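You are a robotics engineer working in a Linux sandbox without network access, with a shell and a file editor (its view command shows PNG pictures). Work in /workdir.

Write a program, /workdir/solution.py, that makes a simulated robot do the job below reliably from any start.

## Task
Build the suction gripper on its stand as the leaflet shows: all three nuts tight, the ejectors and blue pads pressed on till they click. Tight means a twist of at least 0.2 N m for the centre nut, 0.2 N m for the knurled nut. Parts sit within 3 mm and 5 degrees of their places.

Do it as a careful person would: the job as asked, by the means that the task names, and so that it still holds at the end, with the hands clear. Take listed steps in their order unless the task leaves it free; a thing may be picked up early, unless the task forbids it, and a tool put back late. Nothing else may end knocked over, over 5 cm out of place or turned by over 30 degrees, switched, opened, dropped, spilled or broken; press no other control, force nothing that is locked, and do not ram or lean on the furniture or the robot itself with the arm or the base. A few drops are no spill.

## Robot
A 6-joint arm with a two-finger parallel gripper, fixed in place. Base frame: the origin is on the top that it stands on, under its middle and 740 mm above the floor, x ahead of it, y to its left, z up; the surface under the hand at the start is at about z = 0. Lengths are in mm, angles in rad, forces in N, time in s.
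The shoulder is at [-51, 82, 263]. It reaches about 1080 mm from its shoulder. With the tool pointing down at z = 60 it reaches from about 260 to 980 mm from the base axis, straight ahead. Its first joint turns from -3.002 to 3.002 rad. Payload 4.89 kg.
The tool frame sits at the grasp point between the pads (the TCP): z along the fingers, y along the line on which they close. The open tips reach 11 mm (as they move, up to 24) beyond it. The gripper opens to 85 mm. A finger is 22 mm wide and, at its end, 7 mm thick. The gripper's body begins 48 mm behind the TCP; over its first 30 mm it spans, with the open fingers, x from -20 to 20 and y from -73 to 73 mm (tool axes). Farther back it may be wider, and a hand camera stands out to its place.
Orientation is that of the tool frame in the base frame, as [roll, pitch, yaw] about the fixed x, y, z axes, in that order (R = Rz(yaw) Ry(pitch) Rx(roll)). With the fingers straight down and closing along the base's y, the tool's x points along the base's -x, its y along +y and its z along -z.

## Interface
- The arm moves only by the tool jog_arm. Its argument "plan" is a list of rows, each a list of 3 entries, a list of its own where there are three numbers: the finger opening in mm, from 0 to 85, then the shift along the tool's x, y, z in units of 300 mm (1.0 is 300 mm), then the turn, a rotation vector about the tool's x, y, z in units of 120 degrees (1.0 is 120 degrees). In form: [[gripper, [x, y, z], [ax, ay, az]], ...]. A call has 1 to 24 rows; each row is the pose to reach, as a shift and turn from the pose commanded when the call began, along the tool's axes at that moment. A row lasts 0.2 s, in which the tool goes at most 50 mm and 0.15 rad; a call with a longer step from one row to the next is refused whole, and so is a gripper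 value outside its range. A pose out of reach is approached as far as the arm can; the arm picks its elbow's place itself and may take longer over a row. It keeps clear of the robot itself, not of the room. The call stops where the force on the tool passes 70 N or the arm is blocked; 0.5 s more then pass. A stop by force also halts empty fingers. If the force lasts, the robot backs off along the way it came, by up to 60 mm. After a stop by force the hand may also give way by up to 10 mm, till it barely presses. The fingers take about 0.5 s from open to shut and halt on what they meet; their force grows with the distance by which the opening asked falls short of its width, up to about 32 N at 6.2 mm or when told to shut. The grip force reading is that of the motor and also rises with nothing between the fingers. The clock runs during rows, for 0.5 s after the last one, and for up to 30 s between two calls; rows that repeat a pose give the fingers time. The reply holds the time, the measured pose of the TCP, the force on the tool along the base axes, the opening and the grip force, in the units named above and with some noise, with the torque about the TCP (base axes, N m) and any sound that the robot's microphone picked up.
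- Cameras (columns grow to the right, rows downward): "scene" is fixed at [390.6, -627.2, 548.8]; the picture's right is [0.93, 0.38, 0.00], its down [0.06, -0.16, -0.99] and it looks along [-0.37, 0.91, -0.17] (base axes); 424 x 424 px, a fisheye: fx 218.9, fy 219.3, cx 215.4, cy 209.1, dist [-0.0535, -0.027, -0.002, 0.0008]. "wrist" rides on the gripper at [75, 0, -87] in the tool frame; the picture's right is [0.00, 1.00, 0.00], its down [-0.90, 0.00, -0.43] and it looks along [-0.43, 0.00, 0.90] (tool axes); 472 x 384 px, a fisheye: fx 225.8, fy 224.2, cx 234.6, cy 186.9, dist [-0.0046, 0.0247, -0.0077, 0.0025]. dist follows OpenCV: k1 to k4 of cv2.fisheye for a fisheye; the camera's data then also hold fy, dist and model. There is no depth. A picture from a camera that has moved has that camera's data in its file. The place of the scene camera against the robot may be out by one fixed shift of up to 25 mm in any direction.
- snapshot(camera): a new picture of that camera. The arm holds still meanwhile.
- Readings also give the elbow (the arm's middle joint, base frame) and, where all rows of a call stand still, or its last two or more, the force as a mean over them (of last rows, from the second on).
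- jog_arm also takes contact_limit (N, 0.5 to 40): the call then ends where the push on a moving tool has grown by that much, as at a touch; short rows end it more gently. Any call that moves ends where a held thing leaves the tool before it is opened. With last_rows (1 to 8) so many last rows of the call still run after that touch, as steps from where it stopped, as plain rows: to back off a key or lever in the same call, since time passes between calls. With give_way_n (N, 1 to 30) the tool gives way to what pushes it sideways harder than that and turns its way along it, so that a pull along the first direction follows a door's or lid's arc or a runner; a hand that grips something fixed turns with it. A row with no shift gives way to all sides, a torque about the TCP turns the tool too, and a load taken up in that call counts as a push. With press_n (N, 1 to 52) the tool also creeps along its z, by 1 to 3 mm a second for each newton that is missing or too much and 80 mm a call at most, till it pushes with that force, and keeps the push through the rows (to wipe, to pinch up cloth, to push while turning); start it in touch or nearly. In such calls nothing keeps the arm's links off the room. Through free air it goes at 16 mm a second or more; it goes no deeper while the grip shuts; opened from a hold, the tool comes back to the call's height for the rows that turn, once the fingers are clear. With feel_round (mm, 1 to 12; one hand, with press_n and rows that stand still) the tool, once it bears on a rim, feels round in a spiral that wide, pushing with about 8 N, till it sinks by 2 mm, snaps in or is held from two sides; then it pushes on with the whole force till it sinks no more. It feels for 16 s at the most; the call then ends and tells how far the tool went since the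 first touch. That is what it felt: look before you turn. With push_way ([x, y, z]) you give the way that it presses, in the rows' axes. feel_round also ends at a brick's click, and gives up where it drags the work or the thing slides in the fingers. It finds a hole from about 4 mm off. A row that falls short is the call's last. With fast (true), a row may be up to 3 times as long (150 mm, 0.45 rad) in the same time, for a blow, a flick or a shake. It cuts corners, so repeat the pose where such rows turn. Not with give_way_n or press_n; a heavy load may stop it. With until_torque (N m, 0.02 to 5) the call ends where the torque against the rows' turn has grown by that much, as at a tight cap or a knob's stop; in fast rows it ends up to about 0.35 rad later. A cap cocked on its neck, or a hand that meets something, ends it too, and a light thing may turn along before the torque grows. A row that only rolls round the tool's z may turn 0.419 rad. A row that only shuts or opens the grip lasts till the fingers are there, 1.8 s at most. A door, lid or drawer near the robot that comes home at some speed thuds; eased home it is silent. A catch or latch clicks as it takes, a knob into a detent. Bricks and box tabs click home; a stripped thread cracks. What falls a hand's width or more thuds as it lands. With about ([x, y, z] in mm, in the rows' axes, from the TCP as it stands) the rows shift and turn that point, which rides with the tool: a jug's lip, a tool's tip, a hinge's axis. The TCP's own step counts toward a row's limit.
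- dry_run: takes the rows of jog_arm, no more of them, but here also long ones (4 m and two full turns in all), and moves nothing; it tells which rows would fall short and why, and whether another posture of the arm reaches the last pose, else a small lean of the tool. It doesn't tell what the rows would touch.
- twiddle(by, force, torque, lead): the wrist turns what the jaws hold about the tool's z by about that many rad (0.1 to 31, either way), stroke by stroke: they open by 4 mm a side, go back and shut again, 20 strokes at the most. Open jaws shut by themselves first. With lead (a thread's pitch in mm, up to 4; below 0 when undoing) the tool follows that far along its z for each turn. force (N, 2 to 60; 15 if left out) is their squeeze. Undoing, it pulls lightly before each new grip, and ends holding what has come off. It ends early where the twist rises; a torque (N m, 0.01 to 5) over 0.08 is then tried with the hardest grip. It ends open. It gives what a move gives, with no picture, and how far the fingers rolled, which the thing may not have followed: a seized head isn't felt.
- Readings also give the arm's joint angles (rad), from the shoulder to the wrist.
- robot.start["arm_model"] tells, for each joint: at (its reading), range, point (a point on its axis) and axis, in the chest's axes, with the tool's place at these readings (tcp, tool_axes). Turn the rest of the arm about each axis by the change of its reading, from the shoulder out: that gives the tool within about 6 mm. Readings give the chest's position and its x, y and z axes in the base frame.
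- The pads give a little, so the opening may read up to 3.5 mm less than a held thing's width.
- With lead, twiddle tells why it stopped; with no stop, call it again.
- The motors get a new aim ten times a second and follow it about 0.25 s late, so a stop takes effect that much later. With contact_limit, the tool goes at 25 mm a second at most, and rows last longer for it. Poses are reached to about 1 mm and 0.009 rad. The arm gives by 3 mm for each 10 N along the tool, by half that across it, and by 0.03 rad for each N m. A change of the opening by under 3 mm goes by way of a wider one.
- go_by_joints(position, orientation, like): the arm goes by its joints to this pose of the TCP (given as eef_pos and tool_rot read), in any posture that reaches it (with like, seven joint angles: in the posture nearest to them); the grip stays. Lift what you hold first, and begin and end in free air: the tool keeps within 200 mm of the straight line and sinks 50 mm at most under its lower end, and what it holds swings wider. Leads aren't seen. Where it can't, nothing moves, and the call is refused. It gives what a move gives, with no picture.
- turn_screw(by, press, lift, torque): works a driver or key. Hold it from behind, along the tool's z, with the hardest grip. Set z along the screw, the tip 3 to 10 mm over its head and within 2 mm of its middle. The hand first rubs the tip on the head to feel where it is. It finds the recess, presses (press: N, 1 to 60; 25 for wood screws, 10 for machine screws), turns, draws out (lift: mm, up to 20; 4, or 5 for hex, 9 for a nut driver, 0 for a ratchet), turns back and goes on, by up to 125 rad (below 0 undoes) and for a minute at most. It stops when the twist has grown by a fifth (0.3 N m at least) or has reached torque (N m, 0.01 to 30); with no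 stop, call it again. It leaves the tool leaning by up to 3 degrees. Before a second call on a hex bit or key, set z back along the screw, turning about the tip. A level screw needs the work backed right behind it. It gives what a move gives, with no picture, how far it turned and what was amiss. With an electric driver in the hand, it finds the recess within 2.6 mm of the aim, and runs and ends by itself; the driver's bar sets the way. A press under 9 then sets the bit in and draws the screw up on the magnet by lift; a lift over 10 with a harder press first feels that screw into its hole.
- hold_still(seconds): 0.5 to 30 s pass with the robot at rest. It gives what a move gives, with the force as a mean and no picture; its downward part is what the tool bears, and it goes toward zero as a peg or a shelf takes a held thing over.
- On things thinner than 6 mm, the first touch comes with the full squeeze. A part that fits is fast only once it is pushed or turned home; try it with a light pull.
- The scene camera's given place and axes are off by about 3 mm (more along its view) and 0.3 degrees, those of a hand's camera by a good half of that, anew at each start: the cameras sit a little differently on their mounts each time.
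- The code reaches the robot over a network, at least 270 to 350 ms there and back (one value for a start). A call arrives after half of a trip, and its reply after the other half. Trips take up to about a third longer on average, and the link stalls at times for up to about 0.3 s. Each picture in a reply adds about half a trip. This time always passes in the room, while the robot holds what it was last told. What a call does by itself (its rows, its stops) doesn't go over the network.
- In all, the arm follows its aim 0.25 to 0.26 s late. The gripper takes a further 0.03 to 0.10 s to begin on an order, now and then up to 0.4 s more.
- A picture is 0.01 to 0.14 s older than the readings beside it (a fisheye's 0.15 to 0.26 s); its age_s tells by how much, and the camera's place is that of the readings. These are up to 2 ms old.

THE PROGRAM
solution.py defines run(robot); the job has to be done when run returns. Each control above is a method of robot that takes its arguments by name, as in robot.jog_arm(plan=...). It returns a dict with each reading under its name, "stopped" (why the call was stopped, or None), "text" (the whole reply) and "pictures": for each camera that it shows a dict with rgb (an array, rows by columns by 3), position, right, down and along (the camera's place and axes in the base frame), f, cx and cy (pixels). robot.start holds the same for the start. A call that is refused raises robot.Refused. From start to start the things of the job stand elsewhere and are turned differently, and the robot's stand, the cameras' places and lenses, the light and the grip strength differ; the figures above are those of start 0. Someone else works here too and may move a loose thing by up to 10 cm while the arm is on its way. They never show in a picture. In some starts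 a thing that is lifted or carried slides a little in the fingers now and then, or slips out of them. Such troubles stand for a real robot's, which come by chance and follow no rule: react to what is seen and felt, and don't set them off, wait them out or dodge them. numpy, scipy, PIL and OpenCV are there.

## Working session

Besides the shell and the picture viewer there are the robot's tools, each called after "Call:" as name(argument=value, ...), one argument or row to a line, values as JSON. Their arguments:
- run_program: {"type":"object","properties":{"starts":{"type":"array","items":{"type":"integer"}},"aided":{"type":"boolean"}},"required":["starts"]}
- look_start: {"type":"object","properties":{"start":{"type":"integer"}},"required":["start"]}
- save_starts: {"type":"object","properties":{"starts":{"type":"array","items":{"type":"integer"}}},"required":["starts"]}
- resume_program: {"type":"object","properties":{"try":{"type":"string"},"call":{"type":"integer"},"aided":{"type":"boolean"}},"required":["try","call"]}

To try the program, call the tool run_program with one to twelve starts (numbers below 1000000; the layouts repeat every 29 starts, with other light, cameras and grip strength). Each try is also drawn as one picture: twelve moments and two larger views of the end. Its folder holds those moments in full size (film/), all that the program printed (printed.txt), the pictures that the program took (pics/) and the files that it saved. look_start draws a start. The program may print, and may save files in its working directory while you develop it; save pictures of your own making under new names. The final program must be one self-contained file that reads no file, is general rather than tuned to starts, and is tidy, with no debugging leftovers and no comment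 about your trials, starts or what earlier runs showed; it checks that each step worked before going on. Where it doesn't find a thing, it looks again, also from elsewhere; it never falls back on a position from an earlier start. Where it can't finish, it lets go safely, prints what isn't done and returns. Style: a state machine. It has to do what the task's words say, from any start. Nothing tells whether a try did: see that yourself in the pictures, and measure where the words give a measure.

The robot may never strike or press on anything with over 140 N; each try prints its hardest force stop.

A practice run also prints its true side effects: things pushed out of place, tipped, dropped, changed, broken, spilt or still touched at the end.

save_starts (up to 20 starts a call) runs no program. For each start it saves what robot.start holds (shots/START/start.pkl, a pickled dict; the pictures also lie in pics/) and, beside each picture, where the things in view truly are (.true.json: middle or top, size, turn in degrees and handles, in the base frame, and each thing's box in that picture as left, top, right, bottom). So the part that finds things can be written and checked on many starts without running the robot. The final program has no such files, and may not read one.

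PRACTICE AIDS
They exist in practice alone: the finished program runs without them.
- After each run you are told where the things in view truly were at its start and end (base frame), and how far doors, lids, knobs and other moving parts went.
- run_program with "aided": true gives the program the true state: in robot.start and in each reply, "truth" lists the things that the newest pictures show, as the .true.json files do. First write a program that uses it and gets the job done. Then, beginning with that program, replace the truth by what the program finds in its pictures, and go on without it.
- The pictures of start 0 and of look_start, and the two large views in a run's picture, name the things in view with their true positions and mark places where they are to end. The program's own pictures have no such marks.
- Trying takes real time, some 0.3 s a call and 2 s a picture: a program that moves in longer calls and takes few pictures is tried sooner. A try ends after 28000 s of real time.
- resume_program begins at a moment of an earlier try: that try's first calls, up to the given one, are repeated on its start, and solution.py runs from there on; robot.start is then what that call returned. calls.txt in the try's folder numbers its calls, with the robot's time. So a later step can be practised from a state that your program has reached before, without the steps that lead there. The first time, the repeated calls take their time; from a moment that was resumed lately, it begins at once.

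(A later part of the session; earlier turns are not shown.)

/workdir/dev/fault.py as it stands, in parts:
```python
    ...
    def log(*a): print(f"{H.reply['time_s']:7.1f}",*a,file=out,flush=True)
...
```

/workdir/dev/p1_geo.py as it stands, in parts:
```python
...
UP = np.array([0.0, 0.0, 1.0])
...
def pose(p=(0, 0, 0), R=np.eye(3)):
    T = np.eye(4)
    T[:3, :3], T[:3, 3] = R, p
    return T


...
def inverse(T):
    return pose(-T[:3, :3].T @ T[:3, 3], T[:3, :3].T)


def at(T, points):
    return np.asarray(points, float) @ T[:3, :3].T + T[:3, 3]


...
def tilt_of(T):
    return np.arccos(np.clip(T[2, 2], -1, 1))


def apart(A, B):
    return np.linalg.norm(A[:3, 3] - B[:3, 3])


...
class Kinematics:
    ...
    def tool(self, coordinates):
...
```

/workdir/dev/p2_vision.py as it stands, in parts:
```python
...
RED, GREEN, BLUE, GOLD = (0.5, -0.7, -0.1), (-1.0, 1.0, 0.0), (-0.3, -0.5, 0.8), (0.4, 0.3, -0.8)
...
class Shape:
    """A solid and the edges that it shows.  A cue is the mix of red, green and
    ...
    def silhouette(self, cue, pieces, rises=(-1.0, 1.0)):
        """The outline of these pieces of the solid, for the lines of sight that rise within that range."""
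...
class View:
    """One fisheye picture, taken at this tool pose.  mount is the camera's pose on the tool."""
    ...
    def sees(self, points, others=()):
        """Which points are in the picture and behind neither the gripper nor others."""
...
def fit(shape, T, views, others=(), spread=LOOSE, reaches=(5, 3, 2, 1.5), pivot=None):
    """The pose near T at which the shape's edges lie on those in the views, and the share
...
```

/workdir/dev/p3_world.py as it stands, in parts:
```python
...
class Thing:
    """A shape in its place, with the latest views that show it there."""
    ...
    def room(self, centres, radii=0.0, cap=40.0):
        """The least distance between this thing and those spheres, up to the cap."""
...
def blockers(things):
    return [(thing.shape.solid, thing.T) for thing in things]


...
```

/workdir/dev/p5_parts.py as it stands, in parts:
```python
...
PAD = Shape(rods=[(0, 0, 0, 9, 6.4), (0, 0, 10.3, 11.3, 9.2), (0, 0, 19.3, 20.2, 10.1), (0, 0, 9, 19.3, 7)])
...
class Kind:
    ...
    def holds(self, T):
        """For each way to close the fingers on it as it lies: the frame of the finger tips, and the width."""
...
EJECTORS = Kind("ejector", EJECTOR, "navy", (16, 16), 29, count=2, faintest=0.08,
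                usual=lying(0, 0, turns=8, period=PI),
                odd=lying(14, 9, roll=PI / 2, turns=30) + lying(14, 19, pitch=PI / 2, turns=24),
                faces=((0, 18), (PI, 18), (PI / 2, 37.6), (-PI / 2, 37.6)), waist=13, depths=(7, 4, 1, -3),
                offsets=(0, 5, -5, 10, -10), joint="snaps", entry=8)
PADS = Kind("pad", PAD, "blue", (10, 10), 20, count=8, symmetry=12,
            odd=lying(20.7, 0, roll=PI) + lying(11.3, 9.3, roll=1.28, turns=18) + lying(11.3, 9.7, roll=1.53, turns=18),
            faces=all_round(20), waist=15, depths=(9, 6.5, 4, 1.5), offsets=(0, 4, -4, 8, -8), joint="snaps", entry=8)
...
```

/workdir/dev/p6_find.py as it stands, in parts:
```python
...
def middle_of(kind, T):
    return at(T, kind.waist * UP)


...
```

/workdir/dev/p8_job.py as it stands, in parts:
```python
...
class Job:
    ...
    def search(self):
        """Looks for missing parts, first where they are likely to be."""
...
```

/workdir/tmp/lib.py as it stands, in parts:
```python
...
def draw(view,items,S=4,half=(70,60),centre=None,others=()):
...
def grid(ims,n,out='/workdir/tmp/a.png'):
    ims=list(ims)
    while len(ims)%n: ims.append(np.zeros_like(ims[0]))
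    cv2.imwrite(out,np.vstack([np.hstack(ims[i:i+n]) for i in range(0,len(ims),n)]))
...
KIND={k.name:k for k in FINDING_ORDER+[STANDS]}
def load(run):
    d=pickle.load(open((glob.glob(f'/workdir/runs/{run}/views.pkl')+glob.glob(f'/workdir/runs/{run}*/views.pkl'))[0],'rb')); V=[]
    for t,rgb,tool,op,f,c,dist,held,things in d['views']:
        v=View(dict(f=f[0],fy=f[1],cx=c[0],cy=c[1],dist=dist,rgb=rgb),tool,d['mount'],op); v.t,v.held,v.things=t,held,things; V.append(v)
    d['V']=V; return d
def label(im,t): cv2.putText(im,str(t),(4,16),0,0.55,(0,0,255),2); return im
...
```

```bash
cd /workdir && cat dev/p2_vision.py | sed -n 1,215p
```

```text
# -------------------------------------------------------------------- vision

ANY = (0, 0, 0)
LIGHT, PALE, DARK = (0.5, 0.3, 0.2), (0.7, -0.2, 0.4), (-0.25, -0.5, -0.25)
RED, GREEN, BLUE, GOLD = (0.5, -0.7, -0.1), (-1.0, 1.0, 0.0), (-0.3, -0.5, 0.8), (0.4, 0.3, -0.8)
HOLE, FAINT_HOLE = (-0.8, -0.1, -0.1), (-1.5, 0.0, -1.5)
GRAZING = 0.2


def circle(z, radius, x=0.0, y=0.0):
    """Points, tangents and outward directions."""
    count = int(np.clip(4 * radius, 14, 80))
    out = np.array([heading(2 * PI * i / count) for i in range(count)])
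    return (x, y, z) + radius * out, np.cross(UP, out), out


def segment(begin, end):
    """Points and tangents."""
    begin, end = np.array(begin, float), np.array(end, float)
    length, along = np.linalg.norm(end - begin), unit(end - begin)
    steps = np.linspace(2, length - 2, int(np.clip(length / 2, 8, 60)))
    return begin + steps[:, None] * along, np.tile(along, (len(steps), 1))


class Shape:
    """A solid and the edges that it shows.  A cue is the mix of red, green and
    blue in which the inner side of an edge is the brighter one."""

    def __init__(self, boxes=(), rods=()):
        self.solid = Solid(boxes, rods)
        self.tops, self.corners, self.flanks = np.zeros((0, 14)), np.zeros((0, 11)), np.zeros((0, 7))

    def skin(self):
        return self.solid.skin(7)

    @staticmethod
    def _rows(table, *columns):
        count = len(columns[0])
        return np.vstack([table, np.hstack([np.broadcast_to(c, (count, np.shape(c)[-1])) for c in columns])])

    def ring(self, z, radius, cue, x=0.0, y=0.0, wall=0.0, face=1):
        """A circle on a top face (or, at -1, a bottom face), with a wall of that height behind it."""
        self.tops = self._rows(self.tops, *circle(z, radius, x, y), cue, [wall, face])
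        return self

    def line(self, begin, end, out, cue, wall=0.0):
        self.tops = self._rows(self.tops, *segment(begin, end), out, cue, [wall, 1])
        return self

    def rim(self, z, half_x, half_y, cue, wall=0.0):
        """A rectangle round a top face, with a wall of that height under it."""
        for s in (-1, 1):
            self.line((s * half_x, -half_y, z), (s * half_x, half_y, z), (s, 0, 0), cue, wall)
            self.line((-half_x, s * half_y, z), (half_x, s * half_y, z), (0, s, 0), cue, wall)
        return self

    def flank(self, z0, z1, radius, cue, x=0.0, y=0.0):
        """The two sides of an upright rod."""
        heights = np.linspace(z0, z1, max(3, int((z1 - z0) / 1.5)))
        self.flanks = self._rows(self.flanks, np.outer(heights, UP) + (x, y, 0), [radius], cue)
        return self

    def silhouette(self, cue, pieces, rises=(-1.0, 1.0)):
        """The outline of these pieces of the solid, for the lines of sight that rise within that range."""
        for i in pieces:
            (x, y, z), half = self.solid.middle[i], self.solid.half[i]
            if i >= self.solid.rods:
                corners = [circle(z + s * half[2], half[0], x, y)[:2] for s in (-1, 1)]
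                if half[2] > 3:
                    self.flank(z - half[2] + 1, z + half[2] - 1, half[0], cue, x, y)
            else:
                ends = [np.array(signs) for signs in itertools.product((-1, 1), repeat=3)]
                corners = [segment(a * half + (x, y, z), b * half + (x, y, z))
                           for a, b in itertools.combinations(ends, 2) if a @ b == 1]
            for points, along in corners:
                self.corners = self._rows(self.corners, points, along, cue, rises)
        return self

    def _top_edges(self, eye, pixel):
        """A wall that faces the eye has a foot, and a crease that may not show;
        the two are left out where they blur into one."""
        rows = self.tops[unit(eye - self.tops[:, :3])[:, 2] * self.tops[:, 13] > GRAZING]
        (wall, face), sight = rows[:, 12:].T, eye - rows[:, :3]
        rows = np.c_[rows[:, :12], np.ones(len(rows))]
        facing = (sight * rows[:, 6:9]).sum(1)
        width = wall * facing / np.hypot(facing, sight[:, 2]) / np.linalg.norm(sight, axis=1) / pixel
        feet, creases = rows[width > 2.8], rows[width > 2.8]
        feet[:, 2] -= (wall * face)[width > 2.8]
        creases[:, 9:] = 0
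        return [rows[width < 0.5], feet, creases]

    def _flank_edges(self, eye):
        toward = (eye - self.flanks[:, :3]) * (1, 1, 0)
        ratio = self.flanks[:, 3:4] / np.maximum(np.linalg.norm(toward, axis=1, keepdims=True), 1e-6)
        seen = ratio[:, 0] < 0.4
        flanks, toward, ratio = self.flanks[seen], unit(toward[seen]), ratio[seen]
        for side in (-1, 1):
            out = ratio * toward + side * np.sqrt(1 - ratio ** 2) * np.cross(UP, toward)
            yield np.column_stack([flanks[:, :3] + flanks[:, 3:4] * out, 0 * out + UP,
                                   out, flanks[:, 4:], np.ones(len(out))])

    def _silhouette_edges(self, eye):
        rises = unit(eye - self.corners[:, :3])[:, 2]
        corners = self.corners[(self.corners[:, 9] <= rises) & (rises <= self.corners[:, 10])]
        points = corners[:, :3]
        out = unit(np.cross(corners[:, 3:6], eye - points))
        left, right = (self.solid.covers(points + s * out, eye) for s in (-0.1, 0.1))
        out[right] *= -1
        return np.column_stack([corners[:, :6], out, corners[:, 6:9], np.ones(len(out))])[left != right]

    def edges(self, eye, pixel):
        """Rows of point, tangent, outward direction, cue and whether the edge has to show."""
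        return np.vstack([*self._top_edges(eye, pixel), *self._flank_edges(eye), self._silhouette_edges(eye)])


def given_pose(picture):
    axes = np.column_stack([picture[k] for k in ("right", "down", "along")])
    return pose(picture["position"], Rotation.from_matrix(axes).as_matrix())


class View:
    """One fisheye picture, taken at this tool pose.  mount is the camera's pose on the tool."""

    def __init__(self, picture, tool, mount, opening):
        self.focal = np.array([picture["f"], picture["fy"]])
        self.centre = np.array([picture["cx"], picture["cy"]])
        self.dist = np.array(picture["dist"])
        self.rgb = np.asarray(picture["rgb"], np.uint8)
        self.tool, self.opening, self.gain = tool, opening, 1.0
        self.remount(mount)
        self._slopes = None

    def remount(self, mount):
        self.pose = self.tool @ mount
        self.eye = self.pose[:3, 3]
        self.clear = np.zeros(self.rgb.shape[:2], np.uint8)
        cv2.circle(self.clear, tuple(int(c) for c in self.centre), self.rgb.shape[1] // 2 - 2, 1, -1)
        for skin in gripper_solid(self.opening).skins(20):
            cv2.fillConvexPoly(self.clear, cv2.convexHull(np.int32(self.project(at(self.tool, skin)) + 0.5)), 0)
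        self.clear = cv2.erode(self.clear, np.ones((7, 7)), borderValue=0).astype(bool)

    def _stretch(self, angle):
        square, k = angle * angle, self.dist
        return 1 + square * (k[0] + square * (k[1] + square * (k[2] + square * k[3])))

    def project(self, points, camera=None):
        camera = self.pose if camera is None else camera
        q = (points - camera[:3, 3]) @ camera[:3, :3]
        radius = np.maximum(np.hypot(q[..., 0], q[..., 1]), 1e-9)
        angle = np.minimum(np.arctan2(radius, q[..., 2]), 1.45)
        scale = angle * self._stretch(angle) / radius
        return self.centre + self.focal * q[..., :2] * scale[..., None]

    def rays(self, pixels):
        xy = (np.asarray(pixels, float) - self.centre) / self.focal
        radius = angle = np.maximum(np.linalg.norm(xy, axis=-1, keepdims=True), 1e-9)
        for _ in range(8):
            angle = radius / self._stretch(angle)
        return np.concatenate([xy * np.sin(angle) / radius, np.cos(angle)], -1) @ self.pose[:3, :3].T

    def on_plane(self, pixels, height):
        rays = self.rays(pixels)
        return self.eye + rays * (height - self.eye[2]) / np.minimum(rays[..., 2:], -1e-3)

    def sees(self, points, others=()):
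        """Which points are in the picture and behind neither the gripper nor others."""
        pixels = np.clip(np.int32(self.project(points) + 0.5), 0, np.array(self.clear.shape[::-1]) - 1)
        seen = self.clear[pixels[..., 1], pixels[..., 0]]
        for solid, T in others:
            back = inverse(T)
            local, eye = at(back, points[seen]), at(back, self.eye)
            near = np.linalg.norm(np.cross(unit(local - eye), eye), axis=1) < solid.radius + 2
            if near.any():
                near[near] = solid.hides(local[near], eye)
                seen[seen] = ~near
        return seen

    def colours(self, points):
        return self.sample(self.rgb, self.project(points)).astype(float)

    @staticmethod
    def sample(image, pixels):
        count = pixels.size // 2
        grid = np.resize(pixels.astype(np.float32), (count // 256 + 1, 256, 2))
        values = cv2.remap(image, grid, None, cv2.INTER_CUBIC, borderMode=cv2.BORDER_REPLICATE)
        return values.reshape(-1, 3)[:count].reshape(*pixels.shape[:-1], 3)

    def contrast(self, pixels, normals, cues):
        """Edge strength at pixels (n, m, 2) across normals (n, 2), in grey levels a pixel."""
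        if self._slopes is None:
            smooth = cv2.GaussianBlur(self.rgb.astype(np.float32), (0, 0), 0.5)
            self._slopes = [cv2.Scharr(smooth, -1, *d, scale=1 / 32) for d in ((1, 0), (0, 1))]
        slope = self.gain * sum(self.sample(s, pixels) * normals[:, None, i, None] for i, s in enumerate(self._slopes))
        return np.where(cues.any(1)[:, None], -np.einsum("nmc,nc->nm", slope, cues),
                        np.sqrt((slope ** 2).mean(2)))


class Outline:
    """The edges of a shape that one view should show, and where it shows them."""

    def __init__(self, shape, T, view, others=()):
        rows = shape.edges(at(inverse(T), view.eye), 1 / view.focal[0])
        rows = rows[view.sees(at(T, rows[:, :3]), [(shape.solid, T), *others])]
        self.view, self.points, self.cues, self.due = view, rows[:, :3], rows[:, 9:12], rows[:, 12] > 0
        self.pixels = view.project(at(T, self.points))
        along = unit(view.project(at(T, self.points + 0.2 * rows[:, 3:6])) - self.pixels)
        out = view.project(at(T, self.points + 0.2 * rows[:, 6:9])) - self.pixels
        normals = along[:, ::-1] * (1, -1)
        self.normals = normals * np.where((normals * out).sum(1) < 0, -1, 1)[:, None]
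        self.found, self.weights = self.pixels, np.zeros(len(rows))

    def search(self, reach):
```

```bash
cd /workdir && cat > tmp/q.py <<'E'
exec(open('/workdir/tmp/lib.py').read())
ims=[]
for run,ids in (('033_start608',(191,192,197,207)),('033_start606',(329,330,211,277)),('033_start605',(37,38,53,54))):
    d=load(run); V=d['V']
    for i in ids:
        v=V[i]; T=v.tool@v.held; k=EJECTORS if i in(37,38) else PADS; m=middle_of(k,T)
        pivot=pose(m,v.tool[:3,:3])
        F,s=fit(k.shape,T,[v],[],(FIXED, 0.5, 5, FIXED, FIXED, 0.03),(6,4,2,1.5),pivot)
        c=[(at(inverse(v.tool),np.array(t['centre'],float)),t['tilt']) for t in d['truths'][i] or [] if np.linalg.norm(np.array(t['centre'])-m)<20 and 'plate' not in t['name']]
        print(run,i,v.t,round(s,2),at(v.held,(0,0,k.shape.solid.high[2]/2)),c)
        ims.append(label(draw(v,[(k.shape,F)],4,(40,40),m),i))
grid(ims,4)
E
OMP_NUM_THREADS=1 python3 tmp/q.py | cut -c1-200
```

```text
033_start608 191 1710.3 0.0 [-0.43 -0.   21.  ] [(array([ 0.27, -0.08, 20.05]), 0)]
033_start608 192 1720.1 0.32 [-0.56 -0.12 21.  ] [(array([-0.15, -0.33, 19.73]), 0)]
033_start608 197 1762.2 0.44 [-4.27 -0.03 23.19] [(array([-3.6 ,  0.3 , 22.81]), 1)]
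033_start608 207 1829.4 0.44 [-0.77 -0.15 20.02] [(array([-0.8 ,  0.01, 19.47]), 1)]
033_start606 329 2735.7 0.92 [ 0.26 -0.   20.  ] [(array([ 0.83,  0.19, 18.95]), 0)]
033_start606 330 2740.8 0.28 [-0.02 -0.23 20.  ] [(array([-0.15, -0.25, 31.39]), 14)]
033_start606 211 1963.1 0.44 [-4.71 -0.3  20.15] [(array([-4.64, -0.18, 19.68]), 0)]
033_start606 277 2394.2 0.56 [-5.11 -0.08 19.02] [(array([-5.24, -0.  , 19.02]), 3)]
033_start605 37 213.5 0.62 [-1.62  0.   11.23] [(array([-0.78, -0.14, 11.33]), 0)]
033_start605 38 218.4 0.49 [-1.2   0.31 11.23] [(array([-1.07,  0.72, 11.33]), 0)]
033_start605 53 326.6 0.0 [-4.51 -0.   19.84] [(array([-4.94, -0.11, 21.18]), 75)]
033_start605 54 341.6 0.44 [-4.51  0.01 19.84] [(array([-5.31,  0.2 , 21.4 ]), 2)]
```

View /workdir/tmp/a.png

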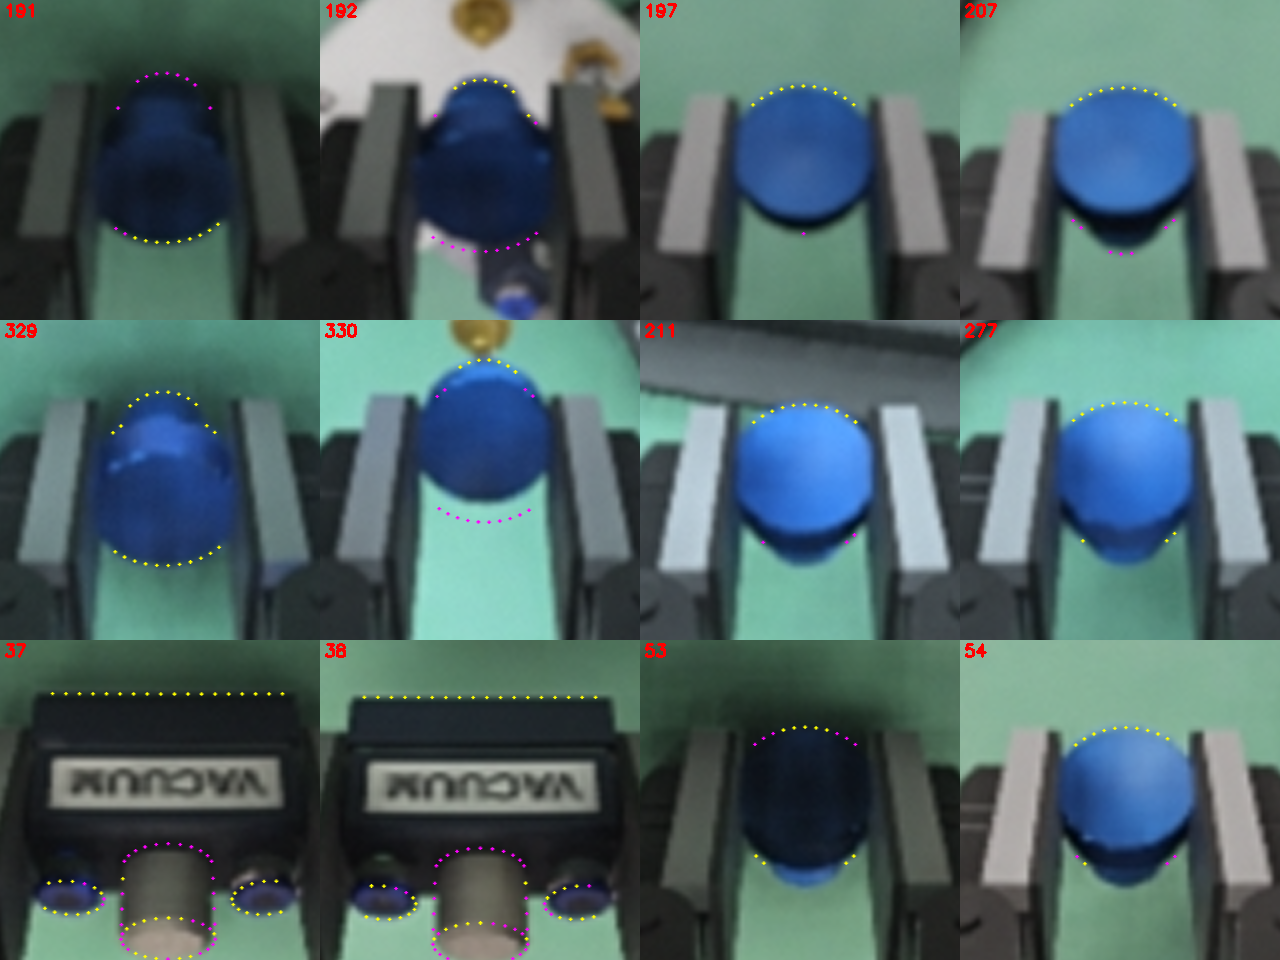

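```bash
cd /workdir && sed -n 215,301p dev/p2_vision.py; cat dev/p6_find.py
```

```text
    def search(self, reach):
        """Looks that many pixels to each side of every point for its edge."""
        if not len(self.points):
            return self
        pitch = 0.25 if reach < 2.5 else 0.5
        steps = np.arange(-reach - 0.5, reach + 0.51, pitch)
        strength = self.view.contrast(self.pixels[:, None] + steps[:, None] * self.normals[:, None],
                                      self.normals, self.cues)
        before, here, after = strength[:, :-2], strength[:, 1:-1], strength[:, 2:]
        peaks = np.where((here >= before) & (here > after), np.maximum(here, 0), 0)
        best = (peaks * np.exp(-0.7 * (steps[1:-1] / reach) ** 2)).argmax(1)
        rows = np.arange(len(best))
        before, here, after = before[rows, best], here[rows, best], after[rows, best]
        fine = np.clip(0.5 * (after - before) / np.maximum(2 * here - before - after, 1e-6), -1, 1)
        self.found = self.pixels + (steps[1:-1][best] + pitch * fine)[:, None] * self.normals
        self.weights = np.clip((peaks[rows, best] - 2.5) / 8, 0, 1)
        return self

    def best_shift(self, reach):
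        """The share of the outline that meets edges at the best shift within reach, and that shift in pixels."""
        steps = np.arange(-reach, reach + 1, 1.5)
        shifts, due = np.stack(np.meshgrid(steps, steps), -1).reshape(-1, 2), np.flatnonzero(self.due)[::2]
        if len(due) < 6:
            return 0.0, shifts[0]
        strength = self.view.contrast(self.pixels[due, None] + shifts, self.normals[due], self.cues[due])
        shares = np.clip(strength / 10, -0.3, 1).sum(0) / max(len(due), 12)
        return shares.max(), shifts[shares.argmax()]

    def misses(self, T, camera=None):
        return ((self.view.project(at(T, self.points), camera) - self.found) * self.normals).sum(-1)

    def slopes(self, T, pivot):
        """How the misses change with each of the six steps of a pivot that carries T."""
        moved = np.array([at(pivot @ step @ inverse(pivot) @ T, self.points) for step in SMALL_STEPS])
        return ((self.view.project(moved) - self.pixels) * self.normals).sum(-1).T / SMALL


SMALL = FIXED = 1e-5
SMALL_STEPS = [nudged(np.eye(4), step) for step in SMALL * np.eye(6)]
LOOSE = np.array([20, 20, 20, 0.3, 0.3, 0.3])


def solve(misses, slopes, weights, scale, off, spread):
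    """The step that best cancels the misses (pixels), discounting those beyond scale,
    for unknowns that stand at off and are expected within spread of zero."""
    stiffness = (0.5 / np.asarray(spread, float)) ** 2
    step = np.zeros(len(off))
    for _ in range(5):
        trust = weights / (1 + ((misses + slopes @ step) / scale) ** 2) ** 2
        step = -np.linalg.solve(slopes.T @ (trust[:, None] * slopes) + np.diag(stiffness),
                                slopes.T @ (trust * misses) + stiffness * off)
    return step


def fit(shape, T, views, others=(), spread=LOOSE, reaches=(5, 3, 2, 1.5), pivot=None):
    """The pose near T at which the shape's edges lie on those in the views, and the share
    of its edges found there.  spread is the play in the axes of the pivot, level if not given."""
    pivot = anchor = level(T[:3, 3], yaw_of(T)) if pivot is None else pivot
    carried = inverse(pivot) @ T
    for reach in reaches:
        outlines = [Outline(shape, T, view, others).search(reach) for view in views]
        weights = np.concatenate([o.weights for o in outlines])
        if weights.sum() < 6:
            return T, 0.0
        misses = np.concatenate([o.misses(T) for o in outlines])
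        slopes = np.vstack([o.slopes(T, pivot) for o in outlines])
        pivot = nudged(pivot, solve(misses, slopes, weights, 0.55 * reach, gap(anchor, pivot), spread))
        T = pivot @ carried
    hits = np.concatenate([(np.minimum(2 * o.weights, 1) * (np.abs(o.misses(T)) < 0.8))[o.due] for o in outlines])
    return T, hits.sum() / max(len(hits), 25)


def calibrate(shape, T, views, mount):
    """The camera's pose on the tool and the pose of a level shape, from views of it."""
    first_mount, first_T = mount, T
    spread = np.array([5, 5, 6, 0.006, 0.006, 0.006, 20, 20, FIXED, FIXED, FIXED, 0.2])
    for reach in (8, 6, 4, 3, 2, 1.5, 1.5):
        outlines = [Outline(shape, T, view).search(reach) for view in views]
        misses = np.concatenate([o.misses(T) for o in outlines])
        by_mount = [np.concatenate([o.misses(T, o.view.pose @ step) for o in outlines]) for step in SMALL_STEPS]
        slopes = np.hstack([(np.array(by_mount) - misses).T / SMALL, np.vstack([o.slopes(T, T) for o in outlines])])
        weights = np.concatenate([o.weights for o in outlines])
        step = solve(misses, slopes, weights, 0.55 * reach, np.r_[gap(first_mount, mount), gap(first_T, T)], spread)
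        mount, T = nudged(mount, step[:6]), nudged(T, step[6:])
        for view in views:
            view.remount(mount)
    return mount, T, np.average(np.abs(misses) < 0.8, weights=weights)


# ------------------------------------------------------------ finding things

def ramp(x, low, high):
    return np.clip((x - low) / (high - low), 0, 1)


def paints(colours, mat_colour):
    """How far each colour belongs to each paint, judged against the mat in the same picture."""
    red, green, blue = np.moveaxis(np.log((colours + 6) / (mat_colour + 6)), -1, 0)
    red, blue = red - green, blue - green
    grey = ramp(red, 0.10, 0.22) * ramp(red, 0.6, 0.45) * ramp(blue, -0.08, 0.02) * ramp(blue, 0.45, 0.3)
    return {"red": ramp(red, 0.5, 0.75),
            "blue": ramp(blue, 0.25, 0.42) * ramp(red, 0.0, -0.12),
            "navy": ramp(blue, 0.25, 0.45) * ramp(red, -0.12, -0.02),
            "plain": grey,
            "white": grey * ramp(green, -0.25, 0.0),
            "grey": grey * ramp(green, 0.05, -0.15),
            "black": ramp(green, -0.55, -0.85) * ramp(red, 0.05, 0.15) * ramp(red, 0.6, 0.45) * ramp(blue, 0.5, 0.35)}


class Chart:
    """The mat from above, in cells, as some views show it."""
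    CELL = 2.5

    def __init__(self, mat, views, others):
        self.mat, self.layers = mat, []
        xs, ys = (np.arange(-size / 2, size / 2, self.CELL) for size in (MAT_LENGTH, MAT_DEPTH))
        self.cells = np.stack([*np.meshgrid(xs, ys), np.zeros((len(ys), len(xs)))], -1)
        coarse = at(mat, self.cells[2::4, 2::4] + 15 * UP)
        for view in views:
            sight = view.eye - coarse
            weight = ramp(unit(sight)[..., 2], 0.5, 1.0) ** 2 / (sight ** 2).sum(-1) * 1e5
            near = weight > 0
            weight[near] *= view.sees(coarse[near], others)
            colours = view.colours(coarse[weight > 0] - 15 * UP)
            if is_green(colours).sum() > 30:
                weight = cv2.resize(cv2.erode(weight, np.ones((3, 3))), self.cells.shape[1::-1])
                self.layers.append((view, weight, np.median(colours[is_green(colours)], axis=0)))

    def painted(self, paint, height):
        total, weights = np.zeros((2, *self.cells.shape[:2]))
        for view, weight, mat_colour in self.layers:
            seen = weight > 0
            colours = view.colours(at(self.mat, self.cells[seen] + height * UP))
            total[seen] += weight[seen] * paints(colours, mat_colour)[paint]
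            weights += weight
        return (total / np.maximum(weights, 0.01)).astype(np.float32)

    def patches(self, paint, height, half, least):
        """Poses of the patches of that paint and half size that score at least that, the best first."""
        image = self.painted(paint, height)
        size = int((np.hypot(*half) + 10) / self.CELL)
        offsets = np.mgrid[-size:size + 1, -size:size + 1][::-1].transpose(1, 2, 0) * self.CELL
        yaws = [0.0] if half[0] == half[1] else np.arange(0, PI, min(0.2, 8 / max(half)))
        scores = []
        for yaw in yaws:
            local = np.abs(offsets @ turn((0, 0, yaw))[:2, :2])
            beyond = np.linalg.norm(local, axis=2) - half[0] if len(yaws) == 1 else (local - half).max(2)
            inside, border = beyond < 0, (beyond > 3) & (beyond < 10)
            kernel = inside / inside.sum() - 0.7 * border / border.sum()
            scores.append(cv2.filter2D(image, -1, kernel.astype(np.float32), borderType=cv2.BORDER_CONSTANT))
        best, turns = np.max(scores, axis=0), np.argmax(scores, axis=0)
        cv2.rectangle(best, (0, 0), best.shape[::-1], -1, 8)
        while best.max() > least:
            column, row = cv2.minMaxLoc(best)[3]
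            yield self.mat @ level(self.cells[row, column], yaws[turns[row, column]])
            cv2.circle(best, (column, row), int(max(15, 1.2 * min(half)) / self.CELL), -1, -1)


def best_views(point, views, count):
    seeing = [view for view in views if view.sees(point[None])[0]]
    return sorted(seeing, key=lambda v: np.linalg.norm(v.eye - point) / max(unit(v.eye - point)[2], 0.1))[:count]


def middle_of(kind, T):
    return at(T, kind.waist * UP)


def lowest(kind, T):
    return at(T, kind.shape.skin)[:, 2].min()


def may_cover(part):
    """Whether it is a flat part that lies on something."""
    return part.kind.leans and middle_of(part.kind, part.T)[2] > part.kind.waist + 2.5


def seed_of(part):
    """The level pose from which a search would have started for the part."""
    along_y = part.kind.half[1] > part.kind.half[0]
    return level(middle_of(part.kind, part.T), yaw_of(part.T @ spin(z=PI / 2 * along_y)) - PI / 2 * along_y)


def same_spot(thing, kind, T, distance):
    return thing.kind is kind and np.linalg.norm(middle_of(kind, thing.T) - middle_of(kind, T)) < distance


class Bench:
    """What is known of the bench: its furniture, its fixtures and the parts on it."""

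    def __init__(self, mat):
        self.mat = mat
        self.table = Thing(MAT, mat)
        self.furniture = [Thing(PANEL, mat), Thing(ROBOT_STAND, np.eye(4))]
        self.unknown = [Thing(Shape([block(MAT_LENGTH / 2, MAT_DEPTH / 2, -40, 95)]), mat)]
        self.fixtures, self.loose, self.built = [], [], []
        self.doubts, self.phantoms = [], []

    def things(self, without=()):
        """Everything that lies on the mat."""
        return [t for t in self.fixtures + self.built + self.loose if t not in without]

    def obstacles(self, without=()):
        return [self.table] + self.unknown + self.things(without) + self.furniture

    def around(self, T, kind, without=()):
        """What may hide a thing of this kind there."""
        return blockers(t for t in self.things(without) if t in self.built
                        or apart(t.T, T) < t.shape.solid.radius + kind.shape.solid.radius + 70)

    def inset(self, points):
        """How far the points are inside the mat's edge."""
        return ((MAT_LENGTH / 2, MAT_DEPTH / 2) - np.abs(at(inverse(self.mat), points)[..., :2])).min(-1)

    def missing(self, kind):
        return kind.count - sum(t.kind is kind for t in self.things())

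    def floor(self, point):
        """The height of what lies under this point: the mat, a fixture's plate or a built part."""
        heights = [0.0]
        for thing in self.fixtures + [t for t in self.built if t.kind.leans or t.kind is ADAPTERS]:
            half, local = thing.shape.solid.half[0], at(inverse(thing.T), point)
            if (np.abs(local[:2]) < half[:2]).all() and local[2] > -15:
                heights.append(thing.T[2, 3] + 2 * half[2])
        return max(heights)

    def identify(self, kind, seed, views, without=()):
        """The pose in which a thing of this kind best fits the views near the seed, and how well."""
        others = self.around(seed, kind, without)
        distance = np.linalg.norm(views[0].eye - seed[:3, 3])
        reach = np.clip(0.3 * max(kind.half), 4, 9) * views[0].focal[0] / distance
        reaches = (1.3 * reach + 1, 0.7 * reach + 1, 2.5, 1.5)
        floor = self.floor(seed[:3, 3]) if max(kind.half) < 30 else DECK * (seed[2, 3] > DECK / 2)
        seed = level((*seed[:2, 3], floor), yaw_of(seed))
        best, ambiguous = (seed, 0.0), kind.joint == "screws" and len(views) == 1
        for guesses, handicap in (((seed @ guess for guess in kind.usual), 0.0),
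                                  (self.toppled(kind, seed, views, others), 0.12 if ambiguous else 0.04)):
            while best[1] < 0.93 and (guess := next(guesses, None)) is not None:
                T, score = fit(kind.shape, guess, views, others, kind.spread, reaches)
                if score - handicap > best[1] and lowest(kind, T) > -6:
                    best = (T, score - handicap)
        if kind is BEAMS:
            again = [fit(BEAM, best[0] @ shift(x=s * DOWELS), views, others, kind.spread, reaches[1:]) for s in SIDES]
        elif kind.faces and not kind.leans and best[1] < (0.7 if len(views) == 1 else 0.8):
            T, score = fit(kind.shape, best[0], views, others, (6, 6, 6, 0.1, 0.1, 0.2), reaches)
            again = [(T, score - 0.12)] if lowest(kind, T) > -1.5 else []
        else:
            again = []
        T, score = max([best] + again, key=lambda pair: pair[1])
        shown = max(view.sees(at(T, kind.shape.skin), others).mean() for view in views)
        return T, score * (min(1, shown / 0.4) if max(kind.half) < 30 else 1)

    def toppled(self, kind, seed, views, others):
        """The few toppled or shifted poses near the seed whose outlines meet most edges."""
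        for view in views[:2]:
            guesses, reach = [], 16 * view.focal[0] / np.linalg.norm(view.eye - seed[:3, 3])
            for T in (seed @ guess for guess in (*kind.odd, *kind.usual[:kind.symmetry > 2])):
                share, pixels = Outline(kind.shape, T, view, others).best_shift(reach)
                middle = middle_of(kind, T)
                moved = view.on_plane(view.project(middle) + pixels, middle[2])
                rise = self.floor(moved) - seed[2, 3]
                guesses.append((-share, len(guesses), shift(*moved - middle + rise * UP) @ T))
            yield from (T for _, _, T in sorted(guesses)[:4])

    def could_be(self, kind, T):
        """Whether a thing of this kind may lie there: on the mat or on something, and in nothing."""
        points, inside = at(T, kind.shape.skin), self.inset(middle_of(kind, T)) > 0
        borne = -6 < lowest(kind, T) < 35 or any(t.room(points) < 20 for t in self.built)
        return inside and borne and not (kind in TRAYS and any(apart(t.T, T) < 80 for t in self.fixtures)) \
            and not any(t.room(points) < -3.5 or same_spot(t, kind, T, 17) for t in self.things() + self.furniture)

    def is_phantom(self, kind, T):
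        return any(same_spot(t, kind, T, 10) for t in self.phantoms)

    def detect(self, views):
        """Adds what the views show of the things that are still missing, on the mat or on the assembly."""
        self.scan(Chart(self.mat, views, blockers(self.furniture + [t for t in self.built if t.kind.leans])), views)
        if any(t.kind.leans for t in self.built):
            self.scan(Chart(shift(z=DECK) @ self.mat, views, blockers(self.furniture)), views)

    def seeds(self, chart, kind, views):
        """While one is missing: places at which the chart may show a thing of this kind, and their best views."""
        for half, height in kind.patches() if self.missing(kind) else []:
            tries = 45 if kind is CENTRE_NUTS else kind.count + 12
            for seed in chart.patches(kind.paint, height, half, kind.faintest):
                if not (tries and self.missing(kind)):
                    break
                top = seed[:3, 3] + height * UP
                taken = kind.faces and any(t.room(top[None] - 5 * UP) < 3 for t in self.loose if t.kind is not BEAMS)
                seeing, afloat = best_views(top, views, 3), self.floor(top) < seed[2, 3] - 15
                tries -= kind.leans or not (taken or afloat)
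                if seeing and not (taken or afloat):
                    yield seed, seeing

    def scan(self, chart, views):
        for kind in FINDING_ORDER:
            doubts = []
            for seed, seeing in self.seeds(chart, kind, views):
                T, score = self.identify(kind, seed, seeing)
                if score > 0.48 and self.could_be(kind, T) and not self.is_phantom(kind, T):
                    if score > (0.82 if kind.joint != "rests" or tilt_of(T) > STEEP else 0.72):
                        self.add(Thing(kind.shape, T, kind, seeing))
                    else:
                        doubts.append((score, Thing(kind.shape, T, kind, seeing)))
            doubts = [thing for _, thing in sorted(doubts, key=lambda pair: -pair[0])]
            doubts = [d for i, d in enumerate(doubts) if not any(same_spot(t, kind, d.T, 10) for t in doubts[:i])]
            if kind not in TRAYS:
                self.doubts += doubts[:self.missing(kind) + 2]
            elif doubts and self.missing(kind):
                self.add(doubts[0])

    def add(self, thing):
        (self.fixtures if thing.kind in TRAYS else self.loose).append(thing)

    def open_doubts(self):
        """The doubtful sightings that may still be of a missing part."""
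        self.doubts = [d for d in self.doubts
                       if self.missing(d.kind) and self.could_be(d.kind, d.T) and not self.is_phantom(d.kind, d.T)]
        return self.doubts

    def confirm(self, part, views, lenience):
        """Takes a doubtful sighting for a part if closer views bear it out."""
        kind, views = part.kind, views or part.views
        T, score = self.identify(kind, seed_of(part), views)
        plain = kind.joint == "screws" or kind.leans and tilt_of(T) > STEEP
        if score + lenience > (0.66 if plain else 0.52) and self.could_be(kind, T):
            self.add(Thing(part.shape, T, kind, views))
        else:
            self.phantoms.append(part)

    def refresh(self, part, view):
        """Measures a loose part again; tells whether it is still there.  Which way
        a small part lies is left to the views from all sides, as long as they agree."""
        kind, others, middle = part.kind, self.around(part.T, part.kind, [part]), middle_of(part.kind, part.T)
        play = (4, 4, 1, 0.02, 0.02, 0.15) if kind.leans else (4, 4, FIXED, FIXED, FIXED, 0.15)
        T, score = fit(kind.shape, part.T, [view], others, play, (6, 4, 2, 1.5))
        if score < 0.93 and not kind.leans:
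            views = [view] + [v for v in part.views if unit(v.eye - middle) @ unit(view.eye - middle) < 0.95][:2]
            other, better = self.identify(kind, seed_of(part), views, [part])
            turned_over = other[:3, 2] @ T[:3, 2] < -0.9
            margin = 0.1 if turned_over else 0.14 if kind.joint == "screws" else 0.05
            if better > fit(kind.shape, T, views, others, (4, 4, 2, FIXED, FIXED, 0.15), (3, 2, 1.5))[1] + margin \
                    and (len(views) > 1 or not turned_over or score < 0.5):
                T, score = fit(kind.shape, other, [view], others, play, (3, 2, 1.5))
            if score < 0.5 and len(views) > 1:
                T, score = self.identify(kind, seed_of(part), [view], [part])
        if score < (0.68 if kind.leans else 0.5):
            return False
        unmoved = np.linalg.norm(middle_of(kind, T) - middle) < (2.5 if kind.leans else 8)
        part.views = [view] + part.views[:3 if unmoved else 0]
        part.T = fit(kind.shape, T, part.views, others, kind.spread, (2, 1.5))[0] if kind.leans else T
        return True
```

```bash
cd /workdir && cat > tmp/holds.py <<'E'
exec(open('/workdir/tmp/lib.py').read())
import re
out=[]
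for R in sorted(glob.glob('/workdir/runs/0[23]*_*')):
    if not os.path.exists(R+'/log.txt') or not os.path.exists(R+'/views.pkl'): continue
    L=open(R+'/log.txt').read().splitlines(); ev=[]; look=None; plan=''; prev=''
    for l in L:
        m=re.search(r'look (\d+)',l)
        if m: look=int(m[1]); continue
        if ' plan ' in l and 'cost' in l: plan=l
        if 'hold q' in l:
            name=re.search(r'plan (.*?) \[',plan)[1]
            if name not in('pad plate','cross beam'): ev.append((look,name,' grip ' not in prev,int(re.search(r'sq (\d)',plan)[1])))
        prev=l
    d=pickle.load(open(R+'/views.pkl','rb'))
    if not any(d.get('truths',[])): continue
    for look,name,lifted,sq in ev:
        t,rgb,tool,op,f,c,dist,held,things=d['views'][look]; tr=d['truths'][look]
        m=middle_of(KIND[name],tool@held)
        cc=[x for x in tr or [] if np.linalg.norm(np.array(x['centre'])-m)<22 and name.split()[-1] in x['name'] and 'plate' not in x['name'] and 'tray' not in x['name']]
        if cc: out.append((R[-12:],look,name,lifted,sq,d['views'][look],d['mount'],cc[0]))
pickle.dump(out,open('/workdir/tmp/holds.pkl','wb'))
import collections; print(collections.Counter((o[2],o[3],o[4]) for o in out))
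E
OMP_NUM_THREADS=1 python3 tmp/holds.py | cut -c1-900
```

```text
Counter({('pad', True, 0): 106, ('pad', False, 1): 93, ('pad', True, 1): 90, ('pad', False, 0): 80, ('knurled nut', True, 1): 29, ('knurled nut', False, 1): 26, ('ejector', False, 1): 26, ('ejector', True, 1): 24, ('knurled nut', False, 0): 22, ('knurled nut', True, 0): 19, ('flange adapter', True, 1): 18, ('flange adapter', False, 1): 13, ('centre nut', False, 1): 13, ('ejector', False, 0): 13, ('ejector', True, 0): 13, ('centre nut', True, 1): 10, ('centre nut', False, 0): 1, ('centre nut', True, 0): 1})
```

```bash
cd /workdir && cat > tmp/q.py <<'E'
exec(open('/workdir/tmp/lib.py').read())
D=pickle.load(open('/workdir/tmp/holds.pkl','rb'))
def padshape(cue):
    s=Shape(rods=[(0, 0, 0, 9, 6.4), (0, 0, 10.3, 11.3, 9.2), (0, 0, 19.3, 20.2, 10.1), (0, 0, 9, 19.3, 7)]); return s.silhouette(cue,[0,1,2])
for cue in (BLUE,(-0.35,-0.6,0.75),(-0.35,-0.75,0.75),(-0.3,-0.9,0.75),(-0.4,-0.8,0.6)):
    S=padshape(cue); res={}
    for run,look,name,lifted,sq,vw,mount,tr in D:
        if name!='pad': continue
        t,rgb,tool,op,f,c,dist,held,things=vw
        v=View(dict(f=f[0],fy=f[1],cx=c[0],cy=c[1],dist=dist,rgb=rgb),tool,mount,op)
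        T=tool@held; pivot=pose(middle_of(PADS,T),tool[:3,:3])
        if abs(np.degrees(tilt_of(T))-tr['tilt'])>6 or np.linalg.norm(at(T,10.3*UP)-tr['centre'])>3: continue
        play=(FIXED, 0.5, 5, FIXED, FIXED, 0.03) if lifted else (3, 0.5, FIXED, FIXED, FIXED, 0.03)
        F,s=fit(S,T,[v],[],play,(6,4,2,1.5),pivot)
        e=tool[:3,:3].T@(at(F,10.3*UP)-tr['centre'])
        res.setdefault((lifted,sq),[]).append((s,*e))
    print(cue)
    for k,r in sorted(res.items()):
        r=np.array(r); print('  ',k,len(r),'score pct',np.percentile(r[:,0],[0,5,25,50]),'err mean',r[:,1:].mean(0),'sd',r[:,1:].std(0))
E
OMP_NUM_THREADS=1 python3 tmp/q.py | cut -c1-200
```

```text
(-0.3, -0.5, 0.8)
   (False, 0) 71 score pct [0.   0.   0.51 0.65] err mean [-0.65 -0.11  0.24] sd [0.72 0.39 0.84]
   (False, 1) 91 score pct [0.   0.52 0.68 0.78] err mean [-0.8  -0.13  0.54] sd [0.49 0.37 0.47]
   (True, 0) 67 score pct [0.44 0.44 0.57 0.76] err mean [-0.51 -0.14  0.37] sd [0.81 0.44 0.87]
   (True, 1) 85 score pct [0.32 0.49 0.72 0.8 ] err mean [-0.83 -0.14  0.47] sd [0.51 0.37 0.48]
(-0.35, -0.6, 0.75)
   (False, 0) 71 score pct [0.   0.34 0.57 0.76] err mean [-0.63 -0.13  0.24] sd [0.75 0.4  0.84]
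   (False, 1) 91 score pct [0.   0.59 0.77 0.8 ] err mean [-0.83 -0.13  0.54] sd [0.51 0.36 0.47]
   (True, 0) 67 score pct [0.44 0.44 0.61 0.81] err mean [-0.51 -0.15  0.34] sd [0.8  0.43 0.78]
   (True, 1) 85 score pct [0.55 0.69 0.8  0.84] err mean [-0.83 -0.15  0.48] sd [0.51 0.39 0.38]
(-0.35, -0.75, 0.75)
   (False, 0) 71 score pct [0.   0.4  0.57 0.76] err mean [-0.62 -0.13  0.24] sd [0.76 0.38 0.84]
   (False, 1) 91 score pct [0.   0.64 0.76 0.8 ] err mean [-0.83 -0.12  0.54] sd [0.51 0.36 0.47]
   (True, 0) 67 score pct [0.44 0.44 0.63 0.81] err mean [-0.51 -0.14  0.33] sd [0.8  0.42 0.76]
   (True, 1) 85 score pct [0.52 0.72 0.8  0.84] err mean [-0.83 -0.14  0.46] sd [0.51 0.39 0.38]
(-0.3, -0.9, 0.75)
   (False, 0) 71 score pct [0.   0.44 0.56 0.76] err mean [-0.61 -0.13  0.24] sd [0.77 0.38 0.84]
   (False, 1) 91 score pct [0.   0.65 0.76 0.8 ] err mean [-0.82 -0.12  0.54] sd [0.51 0.35 0.47]
   (True, 0) 67 score pct [0.44 0.44 0.64 0.8 ] err mean [-0.51 -0.14  0.33] sd [0.8  0.42 0.76]
   (True, 1) 85 score pct [0.53 0.72 0.8  0.84] err mean [-0.83 -0.14  0.45] sd [0.51 0.39 0.38]
(-0.4, -0.8, 0.6)
   (False, 0) 71 score pct [0.   0.34 0.55 0.74] err mean [-0.6  -0.12  0.24] sd [0.79 0.38 0.84]
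   (False, 1) 91 score pct [0.   0.57 0.74 0.78] err mean [-0.82 -0.11  0.54] sd [0.52 0.35 0.47]
   (True, 0) 67 score pct [0.4  0.44 0.63 0.81] err mean [-0.51 -0.13  0.33] sd [0.8  0.41 0.77]
   (True, 1) 85 score pct [0.58 0.72 0.8  0.84] err mean [-0.83 -0.14  0.44] sd [0.51 0.38 0.38]
```

```bash
cd /workdir && cat > tmp/q.py <<'E'
exec(open('/workdir/tmp/lib.py').read())
def padshape(cue):
    s=Shape(rods=[(0, 0, 0, 9, 6.4), (0, 0, 10.3, 11.3, 9.2), (0, 0, 19.3, 20.2, 10.1), (0, 0, 9, 19.3, 7)]); return s.silhouette(cue,[0,1,2])
cues=(BLUE,(-0.35,-0.6,0.75),(-0.35,-0.7,0.85)); S=[padshape(c) for c in cues]; res={}
for R in sorted(glob.glob('/workdir/runs/033_*')):
    d=load(R.split('/')[-1])
    for v,tr in list(zip(d['V'],d['truths']))[::3]:
        if v.held is not None: continue
        th=[Thing(KIND[n].shape,T,KIND[n]) for n,T in v.things]
        for p in [t for t in th if t.kind is PADS and t.T[2,3]<40 and np.linalg.norm(t.T[:3,3]-v.eye)<380][:3]:
            if not any('pad' in x['name'] and np.linalg.norm(at(p.T,10.3*UP)-x['centre'])<3 and abs(np.degrees(tilt_of(p.T))-x['tilt'])<20 for x in tr or []): continue
            others=blockers(t for t in th if t is not p and apart(t.T,p.T)<260)
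            if v.sees(at(p.T,PAD.skin),others).mean()<0.8: continue
            key=('tray' if any(t.kind.name=='pad tray' and t.room(p.T[None,:3,3])<12 for t in th) else 'mat',int(tilt_of(p.T)>0.5),'near' if np.linalg.norm(p.T[:3,3]-v.eye)<240 else 'far')
            res.setdefault(key,[]).append([fit(s,p.T,[v],others,(4,4,FIXED,FIXED,FIXED,0.15),(4,2,1.5))[1] for s in S])
for k,r in sorted(res.items()):
    r=np.array(r); print(k,len(r),*[np.percentile(r[:,i],[3,10,25,50]) for i in range(3)])
E
OMP_NUM_THREADS=1 python3 tmp/q.py | cut -c1-200
```

```text
('mat', 0, 'far') 289 [0.8  0.85 0.91 0.96] [0.91 0.98 1.   1.  ] [0.91 0.98 1.   1.  ]
('mat', 0, 'near') 97 [0.83 0.89 0.95 1.  ] [0.88 0.93 0.97 1.  ] [0.88 0.93 0.97 1.  ]
('mat', 1, 'far') 12 [0.47 0.55 0.71 0.81] [0.65 0.68 0.82 0.93] [0.6  0.68 0.81 0.93]
('mat', 1, 'near') 16 [0.62 0.63 0.72 0.76] [0.68 0.72 0.78 0.82] [0.69 0.73 0.77 0.82]
('tray', 0, 'far') 42 [0.84 0.87 0.9  0.95] [0.88 0.92 0.95 0.98] [0.89 0.93 0.96 0.98]
('tray', 0, 'near') 6 [0.92 0.94 0.96 0.97] [0.96 0.96 0.97 0.97] [0.97 0.97 0.97 0.97]
```

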